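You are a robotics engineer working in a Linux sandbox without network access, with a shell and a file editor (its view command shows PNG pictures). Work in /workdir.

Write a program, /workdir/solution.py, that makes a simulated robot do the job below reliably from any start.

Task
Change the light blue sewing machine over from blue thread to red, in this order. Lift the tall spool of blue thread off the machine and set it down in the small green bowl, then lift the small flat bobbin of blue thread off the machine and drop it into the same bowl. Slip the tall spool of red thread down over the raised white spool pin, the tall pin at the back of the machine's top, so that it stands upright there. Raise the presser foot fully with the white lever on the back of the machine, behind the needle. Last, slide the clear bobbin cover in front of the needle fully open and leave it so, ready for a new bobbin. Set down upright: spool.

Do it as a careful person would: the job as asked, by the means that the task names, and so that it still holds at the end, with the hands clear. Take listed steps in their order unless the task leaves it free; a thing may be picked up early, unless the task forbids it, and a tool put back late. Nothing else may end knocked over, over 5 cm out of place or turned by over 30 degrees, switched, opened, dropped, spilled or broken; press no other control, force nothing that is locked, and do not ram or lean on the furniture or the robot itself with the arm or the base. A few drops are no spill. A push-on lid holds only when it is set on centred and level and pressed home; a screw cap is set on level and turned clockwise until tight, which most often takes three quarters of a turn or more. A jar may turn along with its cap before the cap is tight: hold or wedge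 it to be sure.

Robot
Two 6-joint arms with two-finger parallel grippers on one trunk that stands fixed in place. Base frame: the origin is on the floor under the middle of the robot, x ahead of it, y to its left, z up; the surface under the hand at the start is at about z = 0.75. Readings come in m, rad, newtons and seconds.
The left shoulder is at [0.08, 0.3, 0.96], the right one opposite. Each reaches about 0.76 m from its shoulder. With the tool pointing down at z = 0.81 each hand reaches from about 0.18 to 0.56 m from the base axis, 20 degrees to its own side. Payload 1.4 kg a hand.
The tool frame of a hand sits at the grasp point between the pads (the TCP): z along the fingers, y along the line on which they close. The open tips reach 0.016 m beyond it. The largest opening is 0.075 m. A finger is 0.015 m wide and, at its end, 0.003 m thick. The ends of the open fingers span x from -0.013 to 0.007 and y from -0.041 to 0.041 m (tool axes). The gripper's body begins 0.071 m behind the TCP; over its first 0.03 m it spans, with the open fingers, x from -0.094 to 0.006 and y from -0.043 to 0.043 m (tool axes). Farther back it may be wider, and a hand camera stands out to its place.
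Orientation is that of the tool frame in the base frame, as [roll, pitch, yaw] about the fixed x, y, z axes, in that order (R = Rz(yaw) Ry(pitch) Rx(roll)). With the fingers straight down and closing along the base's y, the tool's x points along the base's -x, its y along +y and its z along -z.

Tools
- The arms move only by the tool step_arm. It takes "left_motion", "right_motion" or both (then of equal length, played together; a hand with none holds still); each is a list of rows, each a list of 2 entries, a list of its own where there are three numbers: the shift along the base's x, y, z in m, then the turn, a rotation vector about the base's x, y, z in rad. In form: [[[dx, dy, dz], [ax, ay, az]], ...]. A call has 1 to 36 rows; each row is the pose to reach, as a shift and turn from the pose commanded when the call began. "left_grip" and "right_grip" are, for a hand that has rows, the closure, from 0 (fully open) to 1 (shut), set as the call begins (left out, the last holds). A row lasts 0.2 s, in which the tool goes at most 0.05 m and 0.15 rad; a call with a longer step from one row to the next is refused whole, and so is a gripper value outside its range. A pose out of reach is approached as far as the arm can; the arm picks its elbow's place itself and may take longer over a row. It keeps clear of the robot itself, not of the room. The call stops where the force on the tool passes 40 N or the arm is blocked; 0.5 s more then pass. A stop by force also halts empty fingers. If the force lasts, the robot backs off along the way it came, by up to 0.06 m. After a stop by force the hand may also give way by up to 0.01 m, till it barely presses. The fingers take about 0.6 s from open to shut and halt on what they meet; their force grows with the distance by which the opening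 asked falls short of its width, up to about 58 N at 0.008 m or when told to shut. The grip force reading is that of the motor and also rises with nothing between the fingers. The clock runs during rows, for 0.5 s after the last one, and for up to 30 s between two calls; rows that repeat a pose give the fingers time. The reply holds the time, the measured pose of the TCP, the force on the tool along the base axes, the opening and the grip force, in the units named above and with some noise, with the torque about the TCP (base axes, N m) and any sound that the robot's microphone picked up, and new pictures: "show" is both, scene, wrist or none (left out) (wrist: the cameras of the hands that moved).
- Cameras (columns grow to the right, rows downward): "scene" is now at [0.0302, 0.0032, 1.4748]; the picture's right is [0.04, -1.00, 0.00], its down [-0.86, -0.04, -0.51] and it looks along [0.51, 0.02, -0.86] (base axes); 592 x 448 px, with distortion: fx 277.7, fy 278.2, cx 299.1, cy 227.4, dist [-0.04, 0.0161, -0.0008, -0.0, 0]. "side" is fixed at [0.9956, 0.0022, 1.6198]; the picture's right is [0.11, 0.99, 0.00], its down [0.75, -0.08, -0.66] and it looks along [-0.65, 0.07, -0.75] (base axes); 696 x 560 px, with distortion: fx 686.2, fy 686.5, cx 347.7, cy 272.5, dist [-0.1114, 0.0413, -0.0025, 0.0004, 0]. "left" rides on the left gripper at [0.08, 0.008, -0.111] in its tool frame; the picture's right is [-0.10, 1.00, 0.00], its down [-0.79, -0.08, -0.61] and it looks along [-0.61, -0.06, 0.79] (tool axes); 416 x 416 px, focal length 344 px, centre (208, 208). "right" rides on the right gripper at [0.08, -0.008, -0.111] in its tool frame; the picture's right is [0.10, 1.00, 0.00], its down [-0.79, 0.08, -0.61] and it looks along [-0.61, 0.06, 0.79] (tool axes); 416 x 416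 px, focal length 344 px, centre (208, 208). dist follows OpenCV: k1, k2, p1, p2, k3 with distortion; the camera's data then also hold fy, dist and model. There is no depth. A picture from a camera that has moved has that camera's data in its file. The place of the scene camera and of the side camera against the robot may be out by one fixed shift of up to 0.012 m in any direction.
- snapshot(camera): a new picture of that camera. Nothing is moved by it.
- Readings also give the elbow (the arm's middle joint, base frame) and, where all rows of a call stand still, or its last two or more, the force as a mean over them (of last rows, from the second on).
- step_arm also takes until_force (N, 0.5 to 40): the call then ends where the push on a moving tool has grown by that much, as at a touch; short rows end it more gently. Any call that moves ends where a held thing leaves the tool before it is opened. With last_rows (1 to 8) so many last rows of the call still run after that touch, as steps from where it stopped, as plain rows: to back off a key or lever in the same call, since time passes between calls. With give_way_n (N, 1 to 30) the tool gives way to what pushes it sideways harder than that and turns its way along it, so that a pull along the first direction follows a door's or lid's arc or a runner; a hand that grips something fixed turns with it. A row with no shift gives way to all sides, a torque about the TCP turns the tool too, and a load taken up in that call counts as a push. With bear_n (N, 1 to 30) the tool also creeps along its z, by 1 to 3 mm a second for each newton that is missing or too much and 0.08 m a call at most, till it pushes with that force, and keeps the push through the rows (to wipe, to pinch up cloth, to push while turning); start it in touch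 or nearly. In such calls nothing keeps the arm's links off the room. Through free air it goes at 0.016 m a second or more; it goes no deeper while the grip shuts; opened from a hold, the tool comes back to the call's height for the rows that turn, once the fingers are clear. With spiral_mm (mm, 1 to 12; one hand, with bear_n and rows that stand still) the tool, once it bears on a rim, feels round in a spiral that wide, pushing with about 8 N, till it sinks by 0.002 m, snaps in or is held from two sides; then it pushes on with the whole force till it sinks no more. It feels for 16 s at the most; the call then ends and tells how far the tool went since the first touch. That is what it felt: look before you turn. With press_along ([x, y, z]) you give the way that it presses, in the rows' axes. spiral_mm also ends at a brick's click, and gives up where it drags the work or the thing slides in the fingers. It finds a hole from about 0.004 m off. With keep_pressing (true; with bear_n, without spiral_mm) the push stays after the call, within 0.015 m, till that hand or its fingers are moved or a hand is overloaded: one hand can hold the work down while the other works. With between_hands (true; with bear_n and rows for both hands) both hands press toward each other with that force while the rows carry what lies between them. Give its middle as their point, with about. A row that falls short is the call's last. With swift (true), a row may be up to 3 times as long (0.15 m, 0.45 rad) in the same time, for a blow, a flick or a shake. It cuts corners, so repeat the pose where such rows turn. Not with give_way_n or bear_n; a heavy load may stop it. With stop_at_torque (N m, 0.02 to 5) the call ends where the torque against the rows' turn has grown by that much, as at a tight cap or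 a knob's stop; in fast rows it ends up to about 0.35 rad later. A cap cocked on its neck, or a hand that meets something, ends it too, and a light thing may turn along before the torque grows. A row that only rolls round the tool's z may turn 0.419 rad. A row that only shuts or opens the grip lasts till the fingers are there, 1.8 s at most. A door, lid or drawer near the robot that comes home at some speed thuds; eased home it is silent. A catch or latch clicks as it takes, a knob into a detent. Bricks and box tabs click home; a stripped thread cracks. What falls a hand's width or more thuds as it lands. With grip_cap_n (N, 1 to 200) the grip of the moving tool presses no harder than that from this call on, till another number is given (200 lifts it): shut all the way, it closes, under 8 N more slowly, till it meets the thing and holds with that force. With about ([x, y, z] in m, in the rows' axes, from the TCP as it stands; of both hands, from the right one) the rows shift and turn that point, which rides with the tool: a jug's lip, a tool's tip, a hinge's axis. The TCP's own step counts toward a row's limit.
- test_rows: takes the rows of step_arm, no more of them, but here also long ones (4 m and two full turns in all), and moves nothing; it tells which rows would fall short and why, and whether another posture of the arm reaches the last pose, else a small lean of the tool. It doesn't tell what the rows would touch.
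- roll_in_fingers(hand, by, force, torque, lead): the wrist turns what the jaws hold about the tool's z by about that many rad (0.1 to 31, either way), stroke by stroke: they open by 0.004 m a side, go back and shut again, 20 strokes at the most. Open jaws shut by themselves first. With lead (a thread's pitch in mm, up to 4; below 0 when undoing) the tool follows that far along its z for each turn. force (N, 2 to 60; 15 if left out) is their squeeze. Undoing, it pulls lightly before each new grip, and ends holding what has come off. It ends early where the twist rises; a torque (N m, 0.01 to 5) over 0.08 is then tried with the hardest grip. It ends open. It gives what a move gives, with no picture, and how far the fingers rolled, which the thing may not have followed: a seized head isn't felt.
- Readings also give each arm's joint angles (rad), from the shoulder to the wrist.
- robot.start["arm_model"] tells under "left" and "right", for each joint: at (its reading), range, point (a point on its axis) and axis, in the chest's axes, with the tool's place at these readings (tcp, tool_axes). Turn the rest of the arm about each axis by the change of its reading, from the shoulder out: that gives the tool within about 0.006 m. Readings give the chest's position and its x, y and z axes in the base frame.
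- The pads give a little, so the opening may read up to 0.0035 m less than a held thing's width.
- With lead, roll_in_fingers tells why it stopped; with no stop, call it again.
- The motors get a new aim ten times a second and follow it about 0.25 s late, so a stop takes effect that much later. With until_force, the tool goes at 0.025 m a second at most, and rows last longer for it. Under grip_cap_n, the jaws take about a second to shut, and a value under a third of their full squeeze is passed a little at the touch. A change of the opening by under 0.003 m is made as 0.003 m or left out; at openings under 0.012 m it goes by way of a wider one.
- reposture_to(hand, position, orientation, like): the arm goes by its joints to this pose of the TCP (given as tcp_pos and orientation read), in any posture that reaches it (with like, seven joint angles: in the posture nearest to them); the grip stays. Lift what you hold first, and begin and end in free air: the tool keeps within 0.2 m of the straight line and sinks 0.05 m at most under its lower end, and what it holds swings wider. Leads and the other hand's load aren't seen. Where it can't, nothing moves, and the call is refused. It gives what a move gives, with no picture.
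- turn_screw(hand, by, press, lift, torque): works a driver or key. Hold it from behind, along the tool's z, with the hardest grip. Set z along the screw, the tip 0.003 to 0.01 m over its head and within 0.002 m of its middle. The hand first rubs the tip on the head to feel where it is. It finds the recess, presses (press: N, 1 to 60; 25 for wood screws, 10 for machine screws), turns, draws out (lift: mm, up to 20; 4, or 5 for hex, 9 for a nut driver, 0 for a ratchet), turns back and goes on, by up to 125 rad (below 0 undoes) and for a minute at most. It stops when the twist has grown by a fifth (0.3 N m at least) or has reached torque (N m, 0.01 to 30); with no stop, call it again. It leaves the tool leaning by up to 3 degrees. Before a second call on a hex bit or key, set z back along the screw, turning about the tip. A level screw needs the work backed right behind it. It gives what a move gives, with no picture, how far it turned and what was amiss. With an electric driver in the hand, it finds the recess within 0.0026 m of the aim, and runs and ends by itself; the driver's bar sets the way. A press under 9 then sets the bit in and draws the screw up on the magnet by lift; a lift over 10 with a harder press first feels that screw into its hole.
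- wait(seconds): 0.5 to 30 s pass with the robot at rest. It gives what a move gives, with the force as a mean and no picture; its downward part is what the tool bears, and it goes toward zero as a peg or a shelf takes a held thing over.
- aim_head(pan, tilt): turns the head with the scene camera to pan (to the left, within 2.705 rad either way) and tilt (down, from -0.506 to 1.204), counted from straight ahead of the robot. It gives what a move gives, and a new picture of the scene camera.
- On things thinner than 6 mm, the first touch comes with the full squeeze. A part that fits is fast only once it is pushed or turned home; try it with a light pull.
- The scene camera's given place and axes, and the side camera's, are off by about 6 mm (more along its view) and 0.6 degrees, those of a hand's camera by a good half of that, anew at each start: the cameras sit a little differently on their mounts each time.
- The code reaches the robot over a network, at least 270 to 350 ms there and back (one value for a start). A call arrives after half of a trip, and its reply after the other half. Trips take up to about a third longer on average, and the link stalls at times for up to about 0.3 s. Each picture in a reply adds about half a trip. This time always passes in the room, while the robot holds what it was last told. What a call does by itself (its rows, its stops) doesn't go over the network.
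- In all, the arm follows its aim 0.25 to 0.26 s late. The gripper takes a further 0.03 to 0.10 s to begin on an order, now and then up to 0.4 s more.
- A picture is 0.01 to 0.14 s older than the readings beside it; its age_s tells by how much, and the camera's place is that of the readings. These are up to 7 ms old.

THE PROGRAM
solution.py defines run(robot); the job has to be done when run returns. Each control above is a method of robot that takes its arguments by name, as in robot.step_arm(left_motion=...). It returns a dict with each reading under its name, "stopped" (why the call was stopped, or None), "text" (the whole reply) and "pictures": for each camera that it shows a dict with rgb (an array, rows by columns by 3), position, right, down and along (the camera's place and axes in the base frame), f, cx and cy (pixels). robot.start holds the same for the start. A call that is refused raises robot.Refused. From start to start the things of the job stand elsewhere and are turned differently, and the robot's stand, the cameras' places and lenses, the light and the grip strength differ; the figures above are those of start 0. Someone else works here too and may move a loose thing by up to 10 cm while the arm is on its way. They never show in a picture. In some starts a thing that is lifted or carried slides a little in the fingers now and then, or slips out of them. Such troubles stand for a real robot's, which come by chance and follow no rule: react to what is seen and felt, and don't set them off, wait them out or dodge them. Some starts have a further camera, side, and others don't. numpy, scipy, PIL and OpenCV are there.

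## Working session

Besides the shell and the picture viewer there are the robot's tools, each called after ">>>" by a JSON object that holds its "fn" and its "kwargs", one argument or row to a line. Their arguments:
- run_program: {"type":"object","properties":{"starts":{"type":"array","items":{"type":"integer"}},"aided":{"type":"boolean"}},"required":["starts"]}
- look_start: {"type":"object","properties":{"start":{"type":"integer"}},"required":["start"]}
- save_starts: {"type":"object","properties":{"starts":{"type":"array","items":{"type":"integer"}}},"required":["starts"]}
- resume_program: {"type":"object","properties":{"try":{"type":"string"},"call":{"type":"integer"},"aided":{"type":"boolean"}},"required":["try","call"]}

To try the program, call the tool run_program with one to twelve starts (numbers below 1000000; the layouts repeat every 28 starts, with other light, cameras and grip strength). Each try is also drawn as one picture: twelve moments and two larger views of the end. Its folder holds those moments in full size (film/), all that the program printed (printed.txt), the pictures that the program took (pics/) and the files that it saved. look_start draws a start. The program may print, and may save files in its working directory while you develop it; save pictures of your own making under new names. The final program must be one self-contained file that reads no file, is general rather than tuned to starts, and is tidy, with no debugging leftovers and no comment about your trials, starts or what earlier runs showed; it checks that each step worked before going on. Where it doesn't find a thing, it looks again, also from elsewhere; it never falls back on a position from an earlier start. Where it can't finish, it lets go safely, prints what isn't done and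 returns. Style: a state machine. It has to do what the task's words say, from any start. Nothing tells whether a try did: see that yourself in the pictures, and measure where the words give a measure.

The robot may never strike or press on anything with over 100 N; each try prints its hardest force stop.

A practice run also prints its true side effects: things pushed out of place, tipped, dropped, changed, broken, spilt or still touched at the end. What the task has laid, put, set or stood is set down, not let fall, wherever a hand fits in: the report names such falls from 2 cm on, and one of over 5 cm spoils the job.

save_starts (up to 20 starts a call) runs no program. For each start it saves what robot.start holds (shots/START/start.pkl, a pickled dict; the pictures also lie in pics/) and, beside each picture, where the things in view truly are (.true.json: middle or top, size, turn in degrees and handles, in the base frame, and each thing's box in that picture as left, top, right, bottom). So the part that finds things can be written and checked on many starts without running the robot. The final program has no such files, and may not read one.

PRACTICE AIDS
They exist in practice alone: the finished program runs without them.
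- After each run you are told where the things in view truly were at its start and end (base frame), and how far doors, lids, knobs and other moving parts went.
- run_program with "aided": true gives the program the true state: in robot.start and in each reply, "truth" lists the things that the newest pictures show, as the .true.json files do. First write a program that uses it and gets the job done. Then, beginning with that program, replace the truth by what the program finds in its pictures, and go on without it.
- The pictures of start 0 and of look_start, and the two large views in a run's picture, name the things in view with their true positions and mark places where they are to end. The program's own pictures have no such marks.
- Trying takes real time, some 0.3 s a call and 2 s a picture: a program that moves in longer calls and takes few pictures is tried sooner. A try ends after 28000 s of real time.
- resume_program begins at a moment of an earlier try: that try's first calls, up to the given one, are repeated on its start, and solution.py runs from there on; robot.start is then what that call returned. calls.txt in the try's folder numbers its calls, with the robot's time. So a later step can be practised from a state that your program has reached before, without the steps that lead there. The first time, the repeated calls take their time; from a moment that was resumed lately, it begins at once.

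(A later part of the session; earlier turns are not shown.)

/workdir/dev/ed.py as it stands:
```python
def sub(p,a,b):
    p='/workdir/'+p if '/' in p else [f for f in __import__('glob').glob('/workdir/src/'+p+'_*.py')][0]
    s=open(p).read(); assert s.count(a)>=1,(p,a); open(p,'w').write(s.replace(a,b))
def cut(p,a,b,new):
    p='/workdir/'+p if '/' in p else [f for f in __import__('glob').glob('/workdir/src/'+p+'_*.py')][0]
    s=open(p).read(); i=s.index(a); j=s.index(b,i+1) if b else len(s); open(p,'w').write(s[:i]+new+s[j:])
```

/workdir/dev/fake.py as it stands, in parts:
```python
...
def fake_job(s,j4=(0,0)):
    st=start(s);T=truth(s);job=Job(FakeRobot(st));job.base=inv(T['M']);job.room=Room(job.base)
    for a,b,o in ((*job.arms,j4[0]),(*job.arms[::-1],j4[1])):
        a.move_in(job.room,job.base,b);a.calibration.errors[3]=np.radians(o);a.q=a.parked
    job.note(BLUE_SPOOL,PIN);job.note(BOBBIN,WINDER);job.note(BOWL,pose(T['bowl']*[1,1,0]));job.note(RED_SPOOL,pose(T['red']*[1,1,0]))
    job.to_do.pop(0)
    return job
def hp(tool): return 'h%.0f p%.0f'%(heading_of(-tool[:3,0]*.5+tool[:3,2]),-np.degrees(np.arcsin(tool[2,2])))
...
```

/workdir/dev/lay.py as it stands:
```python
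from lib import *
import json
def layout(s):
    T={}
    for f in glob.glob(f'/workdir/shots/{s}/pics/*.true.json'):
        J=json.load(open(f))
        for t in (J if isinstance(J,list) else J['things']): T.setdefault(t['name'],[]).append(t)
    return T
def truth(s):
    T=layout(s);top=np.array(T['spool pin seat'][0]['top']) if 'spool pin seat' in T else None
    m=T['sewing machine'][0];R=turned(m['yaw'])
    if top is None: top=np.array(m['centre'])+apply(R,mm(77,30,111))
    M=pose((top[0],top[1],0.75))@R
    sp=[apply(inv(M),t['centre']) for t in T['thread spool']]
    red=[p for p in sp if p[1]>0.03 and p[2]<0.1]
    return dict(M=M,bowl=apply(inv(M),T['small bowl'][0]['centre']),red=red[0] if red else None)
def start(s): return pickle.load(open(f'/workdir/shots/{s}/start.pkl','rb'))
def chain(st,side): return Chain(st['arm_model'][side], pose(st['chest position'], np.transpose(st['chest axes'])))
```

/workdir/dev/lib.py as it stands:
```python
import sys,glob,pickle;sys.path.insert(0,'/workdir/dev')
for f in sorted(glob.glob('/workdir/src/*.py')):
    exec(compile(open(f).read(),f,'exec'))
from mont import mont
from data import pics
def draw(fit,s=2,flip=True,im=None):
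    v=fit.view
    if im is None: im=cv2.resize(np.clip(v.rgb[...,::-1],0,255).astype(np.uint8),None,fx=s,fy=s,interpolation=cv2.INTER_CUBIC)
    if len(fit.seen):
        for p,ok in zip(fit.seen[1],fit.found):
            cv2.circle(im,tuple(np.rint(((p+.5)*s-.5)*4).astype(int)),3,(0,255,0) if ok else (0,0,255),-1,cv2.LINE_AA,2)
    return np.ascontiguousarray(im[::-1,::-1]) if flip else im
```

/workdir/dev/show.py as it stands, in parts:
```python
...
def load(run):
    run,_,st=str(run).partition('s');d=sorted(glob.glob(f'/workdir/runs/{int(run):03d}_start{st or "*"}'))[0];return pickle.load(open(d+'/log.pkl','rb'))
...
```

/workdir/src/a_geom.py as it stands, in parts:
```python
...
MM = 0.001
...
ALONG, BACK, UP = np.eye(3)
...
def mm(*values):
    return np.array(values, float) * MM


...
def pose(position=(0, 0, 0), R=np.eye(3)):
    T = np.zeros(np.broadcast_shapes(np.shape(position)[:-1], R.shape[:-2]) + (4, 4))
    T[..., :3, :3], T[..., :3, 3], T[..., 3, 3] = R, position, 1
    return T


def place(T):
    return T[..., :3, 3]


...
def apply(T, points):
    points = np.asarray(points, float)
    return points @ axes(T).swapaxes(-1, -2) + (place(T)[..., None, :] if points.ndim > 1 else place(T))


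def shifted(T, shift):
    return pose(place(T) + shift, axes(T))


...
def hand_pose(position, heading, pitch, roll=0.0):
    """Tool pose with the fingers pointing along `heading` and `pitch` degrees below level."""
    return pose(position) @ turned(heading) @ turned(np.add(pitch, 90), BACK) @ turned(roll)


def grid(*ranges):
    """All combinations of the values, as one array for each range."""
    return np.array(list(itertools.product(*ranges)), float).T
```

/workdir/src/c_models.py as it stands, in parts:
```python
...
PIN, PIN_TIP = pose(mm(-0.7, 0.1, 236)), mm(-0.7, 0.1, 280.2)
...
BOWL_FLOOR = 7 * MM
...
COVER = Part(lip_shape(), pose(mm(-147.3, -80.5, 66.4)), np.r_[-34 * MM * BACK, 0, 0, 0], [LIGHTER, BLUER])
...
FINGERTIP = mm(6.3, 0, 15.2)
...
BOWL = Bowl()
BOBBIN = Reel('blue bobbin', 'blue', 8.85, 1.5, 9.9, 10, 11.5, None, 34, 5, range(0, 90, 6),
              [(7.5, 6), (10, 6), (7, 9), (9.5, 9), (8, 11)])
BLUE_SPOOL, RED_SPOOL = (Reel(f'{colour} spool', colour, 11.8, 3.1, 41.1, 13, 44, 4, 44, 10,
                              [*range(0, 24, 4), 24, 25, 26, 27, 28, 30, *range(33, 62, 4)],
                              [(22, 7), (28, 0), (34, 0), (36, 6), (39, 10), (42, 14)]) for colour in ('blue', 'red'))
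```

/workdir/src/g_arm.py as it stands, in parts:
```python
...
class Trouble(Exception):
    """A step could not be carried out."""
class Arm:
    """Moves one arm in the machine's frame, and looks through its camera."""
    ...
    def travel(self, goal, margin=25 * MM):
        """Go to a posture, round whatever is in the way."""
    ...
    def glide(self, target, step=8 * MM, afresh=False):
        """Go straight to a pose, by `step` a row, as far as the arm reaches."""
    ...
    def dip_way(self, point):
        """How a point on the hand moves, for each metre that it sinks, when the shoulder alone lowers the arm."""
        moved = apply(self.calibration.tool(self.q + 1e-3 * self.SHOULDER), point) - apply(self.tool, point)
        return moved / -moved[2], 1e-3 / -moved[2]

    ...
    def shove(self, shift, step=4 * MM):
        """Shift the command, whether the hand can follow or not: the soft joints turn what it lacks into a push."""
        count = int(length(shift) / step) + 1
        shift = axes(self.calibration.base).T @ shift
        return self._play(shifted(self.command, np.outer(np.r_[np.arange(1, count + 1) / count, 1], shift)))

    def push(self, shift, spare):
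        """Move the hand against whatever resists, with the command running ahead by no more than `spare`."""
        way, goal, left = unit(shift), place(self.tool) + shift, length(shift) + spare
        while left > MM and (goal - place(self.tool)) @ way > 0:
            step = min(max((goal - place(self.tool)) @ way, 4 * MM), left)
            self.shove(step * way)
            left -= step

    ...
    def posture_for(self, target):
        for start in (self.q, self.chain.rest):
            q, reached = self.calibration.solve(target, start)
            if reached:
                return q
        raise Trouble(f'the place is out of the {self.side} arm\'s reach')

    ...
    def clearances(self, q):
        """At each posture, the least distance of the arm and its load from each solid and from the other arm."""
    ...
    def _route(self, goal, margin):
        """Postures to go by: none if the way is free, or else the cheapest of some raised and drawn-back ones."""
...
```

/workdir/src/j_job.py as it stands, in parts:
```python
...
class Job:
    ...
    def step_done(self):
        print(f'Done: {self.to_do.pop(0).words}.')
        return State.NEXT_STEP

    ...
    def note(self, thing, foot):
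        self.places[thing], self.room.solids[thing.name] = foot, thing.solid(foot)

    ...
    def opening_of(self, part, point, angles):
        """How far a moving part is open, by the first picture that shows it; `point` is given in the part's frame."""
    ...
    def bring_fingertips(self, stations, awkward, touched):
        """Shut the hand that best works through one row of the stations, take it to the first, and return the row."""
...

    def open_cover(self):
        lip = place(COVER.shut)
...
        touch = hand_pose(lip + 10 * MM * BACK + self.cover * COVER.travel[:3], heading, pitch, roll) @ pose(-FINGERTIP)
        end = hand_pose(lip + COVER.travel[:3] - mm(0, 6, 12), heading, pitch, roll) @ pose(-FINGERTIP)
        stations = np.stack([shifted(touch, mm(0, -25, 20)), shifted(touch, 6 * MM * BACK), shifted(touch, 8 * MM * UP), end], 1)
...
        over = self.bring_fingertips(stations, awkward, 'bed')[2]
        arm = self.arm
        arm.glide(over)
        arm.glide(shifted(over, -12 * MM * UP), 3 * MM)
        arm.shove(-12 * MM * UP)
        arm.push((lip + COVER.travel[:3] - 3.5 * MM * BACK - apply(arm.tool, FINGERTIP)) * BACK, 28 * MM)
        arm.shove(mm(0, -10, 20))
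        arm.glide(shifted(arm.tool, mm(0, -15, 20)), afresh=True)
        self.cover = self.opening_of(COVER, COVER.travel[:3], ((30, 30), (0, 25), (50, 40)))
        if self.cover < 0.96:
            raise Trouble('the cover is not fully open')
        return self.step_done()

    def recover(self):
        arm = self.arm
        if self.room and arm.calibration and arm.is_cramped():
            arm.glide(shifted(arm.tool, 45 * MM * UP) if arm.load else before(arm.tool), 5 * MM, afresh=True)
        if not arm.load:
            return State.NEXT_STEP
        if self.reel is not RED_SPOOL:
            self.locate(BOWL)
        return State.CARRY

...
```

```bash
cd /workdir; for s in 109 104; do grep TIP runs/037_start$s/out.txt; done
```

```text
 TIP press 22 [10.3 16.3 -0.3] [-1.3 -0.2  6.3] [0.0]
 TIP drag [11.1 13.4 -0.3] [-3.3  2.   5.4] [0.0]
 TIP drag [10.9  9.1 -0.4] [-3.4  1.7  6.2] [0.0]
 TIP drag [ 9.8  5.9 -0.4] [-3.1  1.7  5.6] [0.0]
 TIP drag [ 9.8  1.6 -0.5] [-2.1  1.8  5.1] [0.0]
 TIP drag [ 9.5 -0.6 -0.7] [-3.2  2.3  4.9] [0.0002]
 TIP up [-3.9 -7.5 -0.4] [ 1.2  0.3 -2.5] [0.001]
 TIP press 32 [ 7.5 20.6 -1.6] [-3.4  0.1  9.6] [-0.0]
 TIP drag [ 7.7 21.1 -1.6] [-3.   1.7  8.3] [0.0]
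 TIP drag [ 7.5 21.3 -1.6] [-2.9  3.3  7.3] [0.0001]
 TIP drag [ 7.5 16.1 -1.7] [-2.5  2.5  8.5] [0.0052]
 TIP drag [ 7.5 11.4 -1.7] [-2.4  2.7  8. ] [0.0099]
 TIP drag [ 7.4  8.1 -1.7] [-2.1  2.4  7.4] [0.013]
 TIP up [-8.1 -1.4  1.1] [ 2.6 -0.6 -1. ] [0.0135]
 TIP press 45 [ 8.8 12.7 -2.3] [-3.  -0.  11.2] [0.007]
 TIP drag [ 9.1 13.3 -2.4] [-4.7  2.7 10. ] [0.0062]
 TIP drag [ 8.9 12.9 -2.5] [-3.4  1.  10.7] [0.0065]
 TIP drag [ 8.9  8.2 -2.7] [-4.2  2.8 12.5] [0.0112]
 TIP drag [ 8.8  4.6 -2.6] [-3.   2.5 10.9] [0.015]
 TIP drag [ 8.9  1.5 -2.5] [-3.4  2.4 11.5] [0.0181]
 TIP up [ -6.6 -12.5   1.4] [ 3.5 -0.6 -1.5] [0.0228]
 TIP press 22 [ 7.5 16.7 -0.8] [-3.4  0.   6.1] [0.0]
 TIP drag [ 6.9 17.4 -0.7] [-4.3 -0.9  6.1] [0.0]
 TIP drag [ 6.4 14.7 -0.8] [-3.2  0.3  6.5] [0.0]
 TIP drag [ 5.6 11.4 -0.7] [-2.7  0.9  5.5] [0.0]
 TIP drag [ 5.7  7.6 -0.7] [-3.3  0.4  5.2] [0.0]
 TIP drag [ 5.8  3.6 -0.8] [-3.6  0.5  4.9] [0.0]
 TIP up [-7.6 -0.9  1. ] [ 1.5 -0.5 -0.7] [0.0]
 TIP press 32 [11.3 20.3 -1.5] [-3.2 -0.5  7.5] [-0.0]
 TIP drag [11.2 20.7 -1.6] [-3.6  0.1  7.4] [0.0]
 TIP drag [11.2 20.2 -1.6] [-2.2  1.1  7.9] [0.0002]
 TIP drag [10.4 17.6 -1.5] [-2.3  1.6  6.1] [0.0003]
 TIP drag [ 9.8 13.2 -1.6] [-1.3  1.3  7.1] [0.0027]
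 TIP drag [ 9.5  8.8 -1.5] [-2.7  1.1  6.1] [0.0072]
 TIP up [-6.4 -0.   1.1] [ 3.5 -0.4 -1.3] [0.0073]
 TIP press 45 [12.2 16.9 -2.2] [-4.2 -0.5  9.9] [0.0034]
 TIP drag [12.3 17.6 -2.3] [-4.   0.1  9.9] [0.0028]
 TIP drag [12.2 17.4 -2.3] [-4.3  1.6  9.9] [0.0028]
 TIP drag [12.4 13.6 -2.4] [-3.3  1.7  9.1] [0.0065]
 TIP drag [12.4  9.4 -2.6] [-4.   1.8 10.5] [0.0105]
 TIP drag [12.2  6.2 -2.5] [-4.   1.3  9.1] [0.0138]
 TIP up [-6.6 -6.9  1.1] [ 2.8 -0.5  0.1] [0.0179]
```

```bash
cd /workdir/dev && cat > /tmp/t.py <<'EOF'
from ed import *
cut('j','    def open_cover(self):','    def recover(self):','''    def open_cover(self):
        """The cover lies flush with the bed: the fingertips press on it and draw it along by friction."""
        shut = place(COVER.shut) + 13 * MM * BACK
        heading, pitch, roll = grid(range(-20, 131, 10), range(16, 50, 4), (0, -20, 20, -40, 40, -60, 60, -75, 75))
        touch = hand_pose(shut + self.cover * COVER.travel[:3], heading, pitch, roll) @ pose(-FINGERTIP)
        end = hand_pose(shut + COVER.travel[:3] - 3 * MM * BACK, heading, pitch, roll) @ pose(-FINGERTIP)
        stations = np.stack([shifted(touch, mm(0, -28, 20)), shifted(touch, 3 * MM * BACK), shifted(touch, 8 * MM * UP),
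                             shifted(end, mm(0, -12, -4)), end], 1)
        awkward = ((pitch - 26) / 20) ** 2 + ((heading - 80) / 60) ** 2 + np.abs(roll) / 20
        _, _, over, _, end = self.bring_fingertips(stations, awkward, 'bed')
        arm = self.arm
        arm.glide(over)
        arm.glide(shifted(over, -12 * MM * UP), 3 * MM)
        press = 42 * MM * arm.dip_way(FINGERTIP)[0]
        arm.shove(press)
        arm.push((apply(end, FINGERTIP) - apply(arm.tool, FINGERTIP)) * BACK, 24 * MM)
        arm.shove(20 * MM * UP - press)
        arm.glide(shifted(arm.tool, mm(0, -25, 20)), afresh=True)
        self.cover = self.opening_of(COVER, COVER.travel[:3], ((30, 30), (0, 25), (50, 40)))
        if self.cover < 0.96:
            raise Trouble('the cover is not fully open')
        return self.step_done()

''')
EOF
python < /tmp/t.py; cat > /tmp/t.py <<'EOF'
from fake import *
class Stop(Exception): pass
def probe(job,state,qs):
    def go(s,target,margin=20*MM):
        goal=s.posture_for(target);txt=s.side+' '+hp(target)+' r%.0f '%np.degrees(np.arcsin(target[2,1]/np.cos(np.arcsin(target[2,2]))))
        names=list(job.room.solids)+['other'];c=s.clearances(goal);txt+=' '.join('%s %.0f'%(names[i],c[i]*1e3) for i in np.argsort(c)[:3])
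        for q in qs:
            s.q=s.parked if q is None else s.posture_for(q);t=time.time()
            try: txt+=' route %d'%len(s._route(goal,margin))
            except Trouble as e: txt+=' NONE'
            txt+=' %.0fs'%(time.time()-t)
        print(txt,flush=True);raise Stop
    Arm.go=go;Arm.set_gap=lambda s,g:setattr(s,'gap',g)
    try: getattr(job,state)()
    except Stop: pass
for bowl in (1,0):
  for j4 in (-6,-3,0,3,6):
    job=fake_job(4,(j4,j4))
    job.note(RED_SPOOL,PIN);del job.room.solids[BOBBIN.name];job.note(BLUE_SPOOL,shifted(job.places[BOWL],BOWL_FLOOR*UP))
    if not bowl: del job.room.solids['bowl'],job.room.solids['blue spool']
    probe(job,'open_cover',[None,hand_pose(mm(-230,120,200),-45,40)])
EOF
python < /tmp/t.py
```

```text
left h-13 p20 r60 bed 24 head 24 top 27 route 2 0s route 2 1s
left h-3 p20 r60 bed 24 head 33 top 35 route 2 1s route 2 0s
left h-3 p20 r60 bed 24 head 33 top 35 route 2 1s route 2 1s
left h-3 p20 r60 bed 24 head 33 top 35 route 2 1s route 2 1s
left h-3 p20 r60 bed 24 head 33 top 35 route 2 1s route 2 1s
left h3 p16 r40 clutter 9 bed 25 head 32 NONE 0s NONE 1s
left h3 p16 r40 clutter 9 bed 25 head 32 NONE 0s NONE 1s
left h3 p16 r40 clutter 9 bed 25 head 32 route 2 0s route 2 1s
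left h3 p16 r40 clutter 9 bed 25 head 32 route 2 0s route 2 1s
left h3 p16 r40 clutter 9 bed 25 head 32 route 2 0s route 2 1s
```

```bash
cd /workdir/dev && grep -A16 "^SLIP" ../runs/035_start109/out.txt | cut -c1-150; cat > /tmp/t.py <<'EOF'
from show import *
D=load('35s109');last=None
for i,e in enumerate(D['log']):
    for t in e['o'].get('truth',[]):
        if t['name']=='spool pin' and 'now' in t and t['now']!=last: last=t['now'];print(i,last,end='; ')
EOF
python < /tmp/t.py; echo; grep -E "^==" ../runs/035_start109/out.txt | tr '\n' ' '; echo; sed -n 1,22p ../runs/035_start113/out.txt | cut -c1-150
```

```text
SLIP blue spool 0.6
  #48 glide miss [-1.3 -0.4  0.6 -0.1  0.1 -0. ] q3 0.84
GRASP: the blue spool slipped out of the fingers
== RECOVER #51 t=121
== FIND #51 t=121
  #54 gap 75.0
  #55 r look 60 0.77 ok moved [-0.1 -0.1 -0.2 -0.   0.  -0.1] at [-100.2  -33.4  316. ] h18 p47
    recognise blue spool 56 0.97 [ -1.6   0.7 235.8] guess [  0.5   1.9 236.3] 
== GRASP #55 t=126
  #58 gap 43.9
  #59 r look 33 0.54 BAD moved [0. 0. 0. 0. 0. 0.] at [-40.  -12.5 303.1] h20 p30
    recognise blue spool 85 0.98 [ -0.3   0.9 236.4] guess [ -0.7   0.1 236. ] 
  #60 glide miss [-1.   0.9  0.9  0.  -0.1  0.2] q3 1.05
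  #61 r look 59 0.70 ok moved [-0.1  0.2 -0.   0.   0.  -0. ] at [ -5.8   0.4 277.2] h20 p30
    recognise blue spool 83 0.80 [ -0.2   1.5 236. ] guess [ -0.3   0.9 236.4] 
  #62 gap 23.6
  #63 glide miss [ 0.6 -0.5  2.4  0.3 -0.6  0. ] q3 0.63
64 0.032; 162 0.0309; 163 0.0308; 164 0.029; 166 0.0289; 167 0.0242; 168 0.0183; 169 0.0157; 170 0.0093; 171 0.0087; 
== SURVEY #0 t=1 == FIND #28 t=71 == GRASP #36 t=87 == RECOVER #51 t=121 == FIND #51 t=121 == GRASP #55 t=126 == CARRY #63 t=150 == STAND_IN_BOWL #64 t=152 == FIND #71 t=176 == FIND #75 t=186 == GRASP #78 t=193 == CARRY #88 t=220 == DROP_IN_BOWL #89 t=223 == CHECK_BOWL #95 t=243 == FIND #99 t=252 == GRASP #104 t=265 == CARRY #115 t=351 == STAND_ON_TOP #116 t=354 == FIND #123 t=457 == GRASP #127 t=465 == CARRY #140 t=502 == AIM_AT_PIN #141 t=504 == SLIP_ON_PIN #161 t=562 == FIND #174 t=595 == RAISE_FOOT #179 t=604 == OPEN_COVER #194 t=637 == RECOVER #210 t=673 == OPEN_COVER #210 t=673 == RECOVER #225 t=705 == OPEN_COVER #225 t=705 == CLEAR_HANDS #240 t=735 
== SURVEY #0 t=1
  #6 r look 83 0.42 BAD moved [0. 0. 0. 0. 0. 0.] at [184.8  63.6 313.7] h-164 p63
  #9 r look 62 0.34 BAD moved [0. 0. 0. 0. 0. 0.] at [188.6 -84.1 250.7] h168 p52
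  #12 r look 81 0.39 BAD moved [0. 0. 0. 0. 0. 0.] at [134.1 108.2 299.9] h-153 p61
  #15 r look 103 0.33 BAD moved [0. 0. 0. 0. 0. 0.] at [115.1 125.5 167. ] h-144 p36
  #18 r look 103 0.52 BAD moved [0. 0. 0. 0. 0. 0.] at [194.  -31.6 280.2] h176 p58
  #21 r look 117 0.40 BAD moved [0. 0. 0. 0. 0. 0.] at [145.6 116.3 236.2] h-149 p49
  offsets right [0. 0. 0. 0. 0. 0.]
SURVEY: the right camera does not make out the machine
== RECOVER #21 t=53
== SURVEY #21 t=53
  #26 r look 286 0.92 ok moved [ 0.6 -3.6  2.3 -2.4 -1.7  2. ] at [-291.3 -159.9  295.9] h27 p63
  #29 r look 349 0.86 ok moved [-0.5  1.2  0.4 -0.1  0.4 -0. ] at [-191.1 -227.7  236.9] h60 p52
  #32 r look 222 0.88 ok moved [ 0.6  0.3 -0.1 -0.   0.1  0.2] at [-266.1  -84.   299.5] h11 p68
  #35 r look 341 0.85 ok moved [ 0.5 -0.3  0.6 -0.3 -0.   0.1] at [-204.7 -182.3  192.9] h47 p43
  offsets right [ 0.1 -0.1 -0.1 -0.3  1.8 -2.5]
  #39 l look 265 0.95 ok moved [-3.1 -3.2  2.1 -0.3 -0.2 -0.1] at [-264.9  132.7  296.9] h-39 p63
  #42 l look 300 0.78 ok moved [ 2.   1.9  0.3 -0.2  0.3 -0.1] at [-152.   185.8  238.4] h-66 p52
  #45 l look 209 0.74 ok moved [ 1.1  1.2 -0.8  0.2 -0.   0.1] at [-267.9   66.4  275.7] h-25 p62
  #48 l look 343 0.90 ok moved [-0.1  0.3 -0.3 -0.1  0.  -0. ] at [-204.3  122.2  190.8] h-48 p43
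  offsets left [-0.1  0.1 -0.1  0.1 -0.7  0. ]
Done: find the sewing machine.
```

```bash
cd /workdir && ls && ls dev src && wc -l src/*.py && cat build.sh && cat dev/hook.py
```

```text
build.sh
dev
pics
runs
shots
solution.py
src
start0
dev:
P1.pkl
P2.pkl
ba.py
ba38.pkl
ba38b.pkl
ba38c.pkl
bl.py
cov.py
covlog.py
data.py
e1.py
e2.py
e3.py
ed.py
em.py
errfit.py
errfit2.py
explib.py
fake.py
fitfinger.py
fitfinger2.py
fitmach.py
fr.py
fr2.py
gauge.py
hook.py
joint.py
kin.py
lagdata.py
lay.py
lib.py
ls.py
machine_param.py
mont.py
pinev.py
poses38.pkl
rect.py
show.py
slip.py
x0.py
x1.py
x2.py
x3.py
x4.py
x5.py
x6.py
x7.py
x8.py
x9.py

src:
a_geom.py
b_shapes.py
c_models.py
d_view.py
e_chain.py
f_room.py
g_arm.py
h_find.py
i_plan.py
j_job.py
  139 src/a_geom.py
  149 src/b_shapes.py
  208 src/c_models.py
  188 src/d_view.py
  155 src/e_chain.py
  111 src/f_room.py
  341 src/g_arm.py
  139 src/h_find.py
   47 src/i_plan.py
  471 src/j_job.py
 1948 total
#!/bin/bash
# build.sh [dev files...] : solution.py from src/ plus the given development files
cd /workdir; cat src/*.py "$@" > solution.py; python -c "import ast;ast.parse(open('solution.py').read())"; wc -l solution.py


# ================= development only =================
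import pickle, time, traceback
np.set_printoptions(linewidth=200, suppress=True, precision=1)
SC = np.r_[[1e3] * 3, [57.3] * 3]
LOG = []; FITS = []; VIEWS = []; JOB = []; T0 = time.time()
def N(): return '#%d' % (len(LOG) - 1)
def hp(T): return '%s h%.0f p%.0f' % (place(T) * 1e3, heading_of(T[:3, 2] - .5 * T[:3, 0]), -np.degrees(np.arcsin(T[2, 2])))
class Logged:
    def __init__(s, r): s._r = r; s.start = r.start; s.Refused = r.Refused; LOG.append(dict(name='start', kw={}, o=r.start))
    def __getattr__(s, n):
        def call(**kw):
            o = getattr(s._r, n)(**kw); LOG.append(dict(name=n, kw=kw, o=o))
            if o.get('stopped'): print(' ', N(), 'stopped:', o['stopped'])
            for l in o.get('text', '').split('\n'):
                if l.startswith('heard'): print(' ', N(), l)
            return o
        return call
_fit_init = Fit.__init__
_refine = Fit._refine
def _ref(s, reach):
    index, _, pixels, normals, mix, by_twist = s._samples(3.0)
    keep = s.view.is_clear(pixels + 2 * normals) & s.view.is_clear(pixels - 2 * normals)
    s.pixels = pixels[keep]; _refine(s, reach)
Fit._refine = _ref
def _fit(s, *a, **k):
    _fit_init(s, *a, **k)
    FITS.append(dict(call=len(LOG) - 1, names=sorted(set(map(str, s.shape.name))), guess=s.guess, pose=s.pose, info=s.information, count=s.count, share=s.share,
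                     pixels=s.pixels, found=s.found, camera=s.view.camera, cov=s.covariance, size=s.view.width))
Fit.__init__ = _fit
def last(): return '%d %.2f' % (FITS[-1]['count'], FITS[-1]['share'])
def wrap(owner, name, after=None, before=None):
    old = owner[name] if isinstance(owner, dict) else getattr(owner, name)
    def new(*a, **k):
        b = before(*a, **k) if before else None
        r = old(*a, **k)
        if after: after(r, b, *a, **k)
        return r
    owner.__setitem__(name, new) if isinstance(owner, dict) else setattr(owner, name, new)
def _corr(g, before, s, view):
    g = view.anchored
    print(' ', N(), s.side[0], 'look', last(), 'ok' if g else 'BAD', 'moved', difference(s.tool, before) * SC, 'at', hp(s.tool))
    VIEWS.append(dict(call=len(LOG) - 1, side=s.side, camera=view.camera, tool=s.tool, q=s.q, good=g, fit=len(FITS) - 1, clear=view.clear.copy(), gap=s.gap, mount=s.camera,
                      held=s.held, errors=s.calibration.errors))
wrap(Arm, 'correct', _corr, lambda s, v: s.tool)
wrap(Arm, 'calibrate', lambda r, b, s: print('  offsets', s.side, np.degrees(s.calibration.errors[:6])))
wrap(Arm, 'glide', lambda r, b, s, T, *a, **k: print(' ', N(), 'glide miss', difference(s.tool, T) * SC, 'q3 %.2f' % s.q[2]))
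wrap(Arm, 'set_gap', lambda r, b, s, *a, **k: print(' ', N(), 'gap %.1f' % (s.gap * 1e3)))
wrap(globals(), 'recognise', lambda r, b, v, thing, foot, d: print('    recognise', thing.name, last(), None if r is None else place(r) * 1e3, 'guess', place(foot) * 1e3, 'lying' * int(is_lying(foot))))
wrap(Job, 'feel_hold', lambda r, b, s, v: print('    hold', last(), pose_twist(inv(s.arm.taken) @ s.arm.held) * SC))
wrap(Job, 'watch_hold', lambda r, b, s, v: print('    watch', last(), pose_twist(inv(s.arm.tool @ b) @ r) * SC), lambda s, v: s.arm.held)
TIPS = []
wrap(globals(), 'pin_tip', lambda r, *a: TIPS.append(np.round((r - PIN_TIP) * 1e3, 1).tolist()))
def _off(r, b, s):
    print('    => offset', r * 1e3, 'miss', (r + r[2] * s.arm.dip_way(place(s.arm.held))[0])[:2] * 1e3, 'kin', (place(s.arm.tool @ s.arm.held) - PIN_TIP) * 1e3, 'lean %.1f' % s.lean(),
          'fits', ['%d %.2f' % (f['count'], f['share']) for f in FITS[-3:]], TIPS[-2:], truths('spool pin'))
wrap(Job, 'offset_from_pin', _off)
wrap(globals(), 'area_beside', lambda r, *a: print('    blue in bowl %.0f' % (r * 1e6)))
wrap(globals(), 'opening', lambda r, *a: print('    opening', r, truths()))
def truths(*names):
    o = LOG[-1]['o']
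    if not JOB or JOB[0].base is None: return []
    return [(t['name'], t.get('now')) for t in o.get('truth', []) if 'centre' in t and t['name'] in (names or ('presser foot lever', 'bobbin cover'))]
for _s in State:
    if _s is not State.END: wrap(Job, _s.name.lower(), None, lambda s, n=_s.name: (JOB.append(s), print('==', n, N(), 't=%.0f' % (time.time() - T0)) if n != 'NEXT_STEP' else None))
STRICT = 7
def _strict(s):
    global STRICT
    STRICT -= 1
    if STRICT < 0: raise SystemError('dev stop')
wrap(Job, 'recover', None, _strict)
_run = run
def run(robot):
    import sys; out, sys.stdout = sys.stdout, open('out.txt', 'w')
    try: _run(Logged(robot))
    except SystemError: print('DEV STOP')
    except Exception: traceback.print_exc(file=sys.stdout)
    finally: pickle.dump(dict(log=LOG, fits=FITS, views=VIEWS, base=JOB[0].base if JOB else None), open('log.pkl', 'wb')); sys.stdout.close(); sys.stdout = out; print(''.join(l for l in open('out.txt') if l[0] not in ' =' and l[:4] != 'Done')[-700:])
```

```bash
cd /workdir && cat src/j_job.py | sed -n 1,420p
```

```text
# ---------------------------------------------------------------- the job

class State(Enum):
    """Each state is carried out by the Job's method of the same name, which returns the next one."""
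    (SURVEY, NEXT_STEP, FIND, GRASP, CARRY, STAND_ON_TOP, STAND_IN_BOWL, DROP_IN_BOWL, CHECK_BOWL, AIM_AT_PIN,
     SLIP_ON_PIN, RAISE_FOOT, OPEN_COVER, RECOVER, GIVE_UP, CLEAR_HANDS, END) = range(17)


Step = namedtuple('Step', 'words start reel delivery')
STEPS = (Step('find the sewing machine', State.SURVEY, None, None),
         Step('stand the blue spool in the bowl', State.FIND, BLUE_SPOOL, State.STAND_IN_BOWL),
         Step('drop the blue bobbin into the bowl', State.FIND, BOBBIN, State.DROP_IN_BOWL),
         Step('slip the red spool over the spool pin', State.FIND, RED_SPOOL, State.AIM_AT_PIN),
         Step('raise the presser foot', State.RAISE_FOOT, None, None),
         Step('slide the bobbin cover open', State.OPEN_COVER, None, None))


class Job:
    PATIENCE = 12                                    # so often a state may be entered for one step
    HOVER = 16 * MM                                  # the spool's height over the pin while it is being aimed

    def __init__(self, robot):
        self.robot = robot
        self.arms = [Arm(robot, side) for side in ('left', 'right')]
        self.arm = self.arms[0]                      # the one at work
        self.room = self.base = None
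        self.places = {}
        self.clearance = self.HOVER                  # the spool's height over the pin, as last seen
        self.cover = 0.0                             # how far it is open
        self.to_do = list(STEPS)
        self.cameras = [camera for camera in ('scene', 'side') if camera in robot.start['pictures']]
        self.outlooks = itertools.cycle([(camera, None) for camera in self.cameras] + [('scene', 0.35), ('scene', -0.35)])
        self.side_views = itertools.cycle([(85, 8), (65, 14), (100, 2)])

    def run(self):
        state, visits = State.NEXT_STEP, Counter()
        while state is not State.END:
            visits[state, len(self.to_do)] += 1
            if visits[state, len(self.to_do)] > self.PATIENCE:
                state = State.GIVE_UP
            try:
                state = getattr(self, state.name.lower())()
            except (Trouble, self.robot.Refused) as trouble:
                print(f'{state.name}: {trouble}')
                state = {State.GIVE_UP: State.CLEAR_HANDS, State.CLEAR_HANDS: State.END}.get(state, State.RECOVER)
        for step in self.to_do:
            print(f'Not done: {step.words}.')

    @property
    def reel(self):
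        return self.to_do[0].reel

    def step_done(self):
        print(f'Done: {self.to_do.pop(0).words}.')
        return State.NEXT_STEP

    def use(self, arm):
        arm.other.park()
        self.arm = arm

    def note(self, thing, foot):
        self.places[thing], self.room.solids[thing.name] = foot, thing.solid(foot)

    # ------------------------------------------------------------ searching

    def look(self):
        view = self.arm.look()
        view.hide(grid(*THREAD_GUIDE).T * MM, 0)
        if self.reel is BOBBIN:
            view.hide(apply(PIN, grid((-2.4, 2.4), (-2.4, 2.4), (0, 44)).T * MM), 1)
        return view

    def overview(self, camera):
        """A picture from a camera that does not ride on a hand, with the arms out of its way."""
        for arm in self.arms:
            arm.park()
        return View(self.robot.snapshot(camera=camera)['pictures'][camera])

    def look_at(self, point, swing=0, elevation=40, distance=230 * MM):
        """A picture of a point by the arm at work or, if the other one is much nearer to it, by that one."""
        for arm in sorted(self.arms, key=lambda arm: length(point - arm.shoulder) - 0.15 * (arm is self.arm) - bool(arm.load)):
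            try:
                self.use(arm)
                arm.face(point, arm.bearing(point) + swing, elevation, distance, below=20 if arm.load else 10)
                if not arm.load and arm.gap < 0.9 * arm.OPEN:
                    arm.set_gap(arm.OPEN)
                return self.look()
            except Trouble as trouble:
                print(trouble)

    def wide_views(self):
        for camera in self.cameras:
            view = self.overview(camera)
            view.camera = self.base @ view.camera
            yield view
        for point in ((30, 110, 0), (-180, 110, 0), (-80, -30, 236), (-320, -40, 0), (-150, -190, 0), (50, -200, 0)):
            view = self.look_at(mm(*point), elevation=45, distance=0.36)
            if view:
                yield view

    def guesses(self, thing):
        """Places near the machine where the thing may be."""
        if thing in self.places:
            yield self.places[thing]
        for view in self.wide_views():
            yield from [foot for score, foot in spot(view, thing) if score > 0.25 and length(place(foot) - MIDDLE) < 0.5][:2]

    def sight(self, view, thing, guess, doubt):
        """The pose of the thing as the picture shows it at or near the guess, or None."""
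        foot = recognise(view, thing, guess, doubt)
        floor = BOWL_FLOOR if thing is not BOWL and self.in_bowl(guess) else 0.0
        for score, other in spot(view, thing, floor) if foot is None else ():
            if foot is None and score > 0.5 and length(place(other) - place(guess)) < 0.15:
                foot = recognise(view, thing, other, 5)
        return foot

    def locate(self, thing):
        for guess in self.guesses(thing):
            view = self.look_at(apply(guess, thing.middle), distance=(280 if thing is BOWL else 220) * MM)
            foot = self.sight(view, thing, guess, 7) if view else None
            if foot is not None:
                seats = [seat for seat in (PIN, WINDER) if length(place(seat) - place(foot)) < 5 * MM and not is_lying(foot)]
                return self.note(thing, seats[0] if seats else foot)
        raise Trouble(f'the {thing.name} is nowhere to be seen')

    def confirm(self, view, thing, doubt, must_show=True):
        """The thing's pose from a closer picture; it has to be still about where it was."""
        last = self.places[thing]
        foot = self.sight(view, thing, last, doubt)
        if foot is not None:
            self.note(thing, foot)
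        elif not must_show or not view.shows(apply(last, 2 * thing.middle)):
            return last
        if foot is None or length(place(foot) - place(last)) > 4 * doubt * MM or foot[:3, 2] @ last[:3, 2] < 0.9:
            raise Trouble(f'the {thing.name} is not where it was')
        return foot

    def opening_of(self, part, point, angles):
        """How far a moving part is open, by the first picture that shows it; `point` is given in the part's frame."""
        for swing, elevation in angles:
            view = self.look_at(apply(part.shut, point), swing, elevation, 200 * MM)
            share = opening(view, part) if view else None
            if share is not None:
                return share
        return 0.0

    def in_bowl(self, foot):
        return BOWL in self.places and length(place(foot) - place(self.places[BOWL])) < 50 * MM

    # ------------------------------------------------------------ planning

    @property
    def destination(self):
        return PIN if self.reel is RED_SPOOL else shifted(self.places[BOWL], BOWL_FLOOR * UP)

    def ways_to(self, spot, arm, grips):
        if self.reel is BOBBIN and self.in_bowl(spot):
            return drop_ways(arm, spot, grips)
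        return ways(arm, self.reel, spot @ self.reel.spins, grips)

    def way_to(self, spot):
        """The best way to bring the load, as it is held, to a spot."""
        cost, tool = self.ways_to(spot, self.arm, inv(self.arm.held)[None])
        return Way(cost[0], tool[0])

    def costs(self, spot, so_far):
        """Adds to a table of costs, by arm and grip, what it takes to leave the reel on a spot."""
        total = so_far.copy()
        for arm, cost in zip(self.arms, total):
            cost[np.isfinite(cost)] += self.ways_to(spot, arm, self.reel.grips[np.isfinite(cost)]).cost
        return total

    def detours(self):
        """For each rest spot, each arm and each grip: the cost of standing the reel there and delivering it afresh."""
        stand = np.array([self.costs(spot, np.zeros((2, len(self.reel.grips)))) for spot in REST_SPOTS])
        deliver = self.costs(self.destination, np.where(np.isfinite(stand).any(0), self.reel.insecurity, np.inf))
        return stand, (stand + deliver).min((1, 2))

    # ------------------------------------------------------------ handling

    def feel_hold(self, view):
        """Measure how the load sits in the fingers: it lies midway between the pads, but may have slid down there."""
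        arm = self.arm
        axis = arm.taken[:3, 2]
        guess = pose(place(arm.taken) * [1, 0, 1]) @ turned(np.degrees(np.arctan2(axis[0], axis[2])), BACK)
        fit = Fit(view, self.reel.shape, inv(arm.camera) @ guess, spread([1, 0.25, 5], [0.35, 0.4, 0.1]))
        if fit.count >= 10 and fit.share > 0.5:
            arm.held = arm.camera @ fit.pose

    def upright(self, spot, tool):
        """The tool pose nearest to `tool` at which the load stands upright on the spot."""
        return pose(place(spot)) @ turned(heading_of((tool @ self.arm.held)[:3, 0])) @ inv(self.arm.held)

    def release(self, foot):
        arm = self.arm
        arm.let_go(self.reel.opening)
        self.note(self.reel, foot)
        arm.glide(before(arm.tool), 6 * MM, afresh=True)

    def set_down(self, spot, tool):
        tool = self.upright(spot, tool)
        self.arm.glide(shifted(tool, 8 * MM * UP))
        if self.arm.lower(shifted(tool, -1.5 * MM * UP), 2.5 * MM) > 12 * MM:
            raise Trouble(f'the {self.reel.name} does not get down')
        self.release(pose(np.r_[place(self.arm.tool @ self.arm.held)[:2], place(spot)[2]]))

    def put_on(self, spots, onward):
        """Stand the load on the spot that costs least, together with what follows from there."""
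        options = [self.way_to(spot) for spot in spots]
        cost = np.array([way.cost for way in options]) + onward
        if np.isinf(cost.min()):
            raise Trouble(f'there is no place to stand the {self.reel.name}')
        spot, tool = spots[cost.argmin()], options[cost.argmin()].tool
        self.arm.go(shifted(tool, lift_at(spot)), 12 * MM)
        self.feel_hold(self.look())
        self.set_down(spot, tool)

    def way_into_bowl(self):
        cost, tool = self.way_to(self.destination)
        if np.isinf(cost):
            raise Trouble('the hand does not fit into the bowl')
        return tool

    def hover_over_bowl(self):
        """Bring the load over the bowl and look at both once more; returns the tool pose for letting go."""
        self.arm.go(shifted(self.way_into_bowl(), 60 * MM * UP))
        view = self.look()
        self.feel_hold(view)
        if view.shows(apply(self.places[BOWL], BOWL.height * UP)):
            self.confirm(view, BOWL, 2.5)
        else:
            self.locate(BOWL)
            self.arm.go(shifted(self.way_into_bowl(), 60 * MM * UP))
        return self.way_into_bowl()

    def lean(self):
        return np.degrees(np.arccos(min((self.arm.tool @ self.arm.held)[2, 2], 1)))

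    def watch_hold(self, view):
        """The load's pose as the other hand's camera shows it."""
        doubt = carried(spread(3, [0.5, 0.7, 0.1]), pose(self.reel.middle))
        fit = Fit(view, self.reel.shape, inv(view.camera) @ self.arm.tool @ self.arm.held, doubt)
        if fit.share < 0.5:
            raise Trouble("the other hand's camera does not make out the spool")
        return view.camera @ fit.pose

    def offset_from_pin(self):
        """Where the load's foot is from the pin's tip. Each hand camera tells it well across its line of sight."""
        arm = self.arm
        own, other = arm.look(), arm.other.look(beside_other=True)
        self.feel_hold(own)
        watched = self.watch_hold(other)
        weights, total = np.zeros((3, 3)), np.zeros(3)
        for view, foot, doubt in ((own, arm.tool @ arm.held, 2.0), (other, watched, 0.3 if other.anchored else 2.0)):
            tip = pin_tip(view, doubt)
            sight = unit(tip - place(view.camera))
            weight = np.eye(3) - 0.98 * np.outer(sight, sight)
            weights, total = weights + weight, total + weight @ (place(foot) - tip)
        return np.linalg.solve(weights, total)

    def miss_of_pin(self):
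        """The load's height over the pin's tip, and by how much it would miss the tip if the shoulder lowered it."""
        offset = self.offset_from_pin()
        return offset[2], offset + offset[2] * self.arm.dip_way(place(self.arm.held))[0]

    def bring_fingertips(self, stations, awkward, touched):
        """Shut the hand that best works through one row of the stations, take it to the first, and return the row."""
        cost = np.array([arm.rate(stations, [0], [touched], 6 * MM) for arm in self.arms]) + awkward
        if np.isinf(cost.min()):
            raise Trouble('no hand gets there')
        side, row = np.unravel_index(cost.argmin(), cost.shape)
        self.use(self.arms[side])
        self.arm.set_gap(0)
        self.arm.go(stations[row, 0], 15 * MM)
        self.arm.look()
        return stations[row]

    # ------------------------------------------------------------ states

    def next_step(self):
        return self.to_do[0].start if self.to_do else State.CLEAR_HANDS

    def survey(self):
        camera, pan = next(self.outlooks)
        if pan:
            self.robot.aim_head(pan=pan, tilt=0.9)
        machine = find_machine(self.overview(camera))
        if machine is None:
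            raise Trouble('the machine is not in the picture')
        self.base = inv(machine)
        self.room = Room(self.base)
        self.note(BLUE_SPOOL, PIN)
        self.note(BOBBIN, WINDER)
        for arm, other in (self.arms, self.arms[::-1]):
            arm.move_in(self.room, self.base, other)
        for arm in self.arms[::-1]:
            self.use(arm)
            if not arm.calibrate():
                raise Trouble(f'the {arm.side} camera does not make out the machine')
        return self.step_done()

    def find(self):
        reel = self.reel
        if reel is not RED_SPOOL and BOWL not in self.places:
            self.locate(BOWL)
        self.locate(reel)
        foot = self.places[reel]
        there = foot is PIN if reel is RED_SPOOL else self.in_bowl(foot)
        return self.step_done() if there and (reel is BOBBIN or not is_lying(foot)) else State.GRASP

    def grasp(self):
        reel, foot = self.reel, self.places[self.reel]
        takes = [ways(arm, reel, alike(reel, foot), reel.grips) for arm in self.arms]
        take = np.array([way.cost for way in takes]) + reel.insecurity
        cost = self.costs(self.destination, take)
        if cost.min() > 7:
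            stand, onward = self.detours()
            cost = np.minimum(cost, take + (stand + onward[:, None, None]).min(0))
        if np.isinf(cost.min()):
            raise Trouble(f'no hand can take the {reel.name} where it is')
        side, grip = np.unravel_index(cost.argmin(), cost.shape)
        arm, hold = self.arms[side], inv(foot) @ takes[side].tool[grip]
        self.use(arm)
        arm.go(before(foot @ hold), 15 * MM)
        arm.set_gap(reel.opening)
        foot = self.confirm(self.look(), reel, 4)
        for _ in range(3):
            arm.glide(foot @ hold, 6 * MM)
            foot = self.confirm(self.look(), reel, 2.5, must_show=False)
            if length(place(inv(foot) @ arm.tool) - place(hold)) < 2 * MM:
                break
        arm.set_gap(0, grip_cap_n=25)
        if not arm.spans(reel):
            arm.set_gap(reel.opening)
            raise Trouble(f'the fingers missed the {reel.name}')
        arm.load = reel
        arm.held = arm.taken = inv(arm.tool) @ foot @ hold @ inv(reel.grips[grip])
        del self.room.solids[reel.name]
        arm.glide(shifted(arm.tool, lift_at(foot)), 4 * MM)
        return State.CARRY

    def carry(self):
        self.feel_hold(self.look())
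        return self.to_do[0].delivery if np.isfinite(self.way_to(self.destination).cost) else State.STAND_ON_TOP

    def stand_on_top(self):
        self.put_on(REST_SPOTS, self.detours()[1])
        return State.FIND

    def stand_in_bowl(self):
        tool = self.hover_over_bowl()
        self.set_down(shifted(self.places[BOWL], BOWL_FLOOR * UP), tool)
        return State.FIND

    def drop_in_bowl(self):
        self.arm.glide(self.hover_over_bowl())
        self.release(self.places[BOWL])
        return State.CHECK_BOWL

    def check_bowl(self):
        for swing, elevation in ((0, 58), (45, 45), (-45, 45), (0, 35)):
            view = self.look_at(apply(self.places[BOWL], BOWL.middle), swing, elevation)
            spool = self.sight(view, BLUE_SPOOL, self.places[BLUE_SPOOL], 5) if view else None
            if spool is not None and area_beside(view, self.places[BOWL], spool) > 100 * MM ** 2:
                self.note(BLUE_SPOOL, spool)
                self.step_done()
                self.to_do[:0] = [step for step in STEPS if step.reel is BLUE_SPOOL and is_lying(spool)]
                return State.NEXT_STEP
        return State.FIND

    def aim_at_pin(self):
        arm, helper = self.arm, self.arm.other
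        seated = self.way_to(PIN).tool
        arm.go(self.upright(pose(PIN_TIP + self.HOVER * UP), seated), 15 * MM)
        swing, elevation = next(self.side_views)
        helper.face(PIN_TIP, heading_of(seated[:3, 2]) + (swing if helper.side == 'right' else -swing), elevation, 210 * MM, 20 * MM)
        way = arm.dip_way(place(arm.held))[0]
        aim = self.upright(pose(PIN_TIP - self.HOVER * way), seated)
        for attempt in range(18):
            arm.settle(arm.posture_for(aim))
            height, miss = self.miss_of_pin()
            allowed = (0.7 + 0.025 * attempt) * MM
            if length(miss) < allowed and self.lean() < 2.5:
                arm.dip(place(arm.held), height - 6 * MM)
                self.clearance, miss = self.miss_of_pin()
                if length(miss) < allowed:
                    return State.SLIP_ON_PIN
            better = -max(0.9 / (attempt + 1), 0.35) * miss + 0.3 * (height - self.HOVER) * way
            aim = self.upright(shifted(aim @ arm.held, better), aim)
        raise Trouble('the spool does not come to rest over the pin')

    def slip_on_pin(self):
        arm = self.arm
        arm.dip(place(arm.held), self.clearance + 3 * MM)
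        offset = self.offset_from_pin()
        if length(offset[:2]) > 2 * MM:
            raise Trouble('the spool missed the pin')
        seat = place(arm.tool @ arm.held) - offset + place(PIN) - PIN_TIP
        for _ in range(10):
            foot = arm.tool @ arm.held
            height = (place(foot) - seat)[2]
            if height < 11 * MM:
                break
            arm.sink(pose(seat + max(height - 8 * MM, 8 * MM) * UP) @ turned(heading_of(foot[:3, 0])))
        else:
            raise Trouble('the spool does not get down on the pin')
        self.release(PIN)
        return State.FIND

    def raise_foot(self):
        heading, pitch, roll = grid(range(-140, -39, 10), range(-12, 25, 6), (-90, 90))
        under = hand_pose(apply(LEVER.shut, mm(0, 32, -41)), heading, pitch, roll) @ pose(mm(0, 0, -5))
        stations = np.stack([under @ pose(mm(0, 0, -35)), under, shifted(under, 50 * MM * UP)], 1)
        outside, under, raised = self.bring_fingertips(stations, (pitch / 15) ** 2 + ((heading + 90) / 40) ** 2, 'lever')
        self.arm.glide(under)
        self.look()
        self.arm.glide(raised, 4 * MM)
        self.arm.shove(8 * MM * UP)
        self.arm.glide(shifted(under, 25 * MM * UP), afresh=True)
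        self.arm.glide(shifted(outside, 25 * MM * UP))
```

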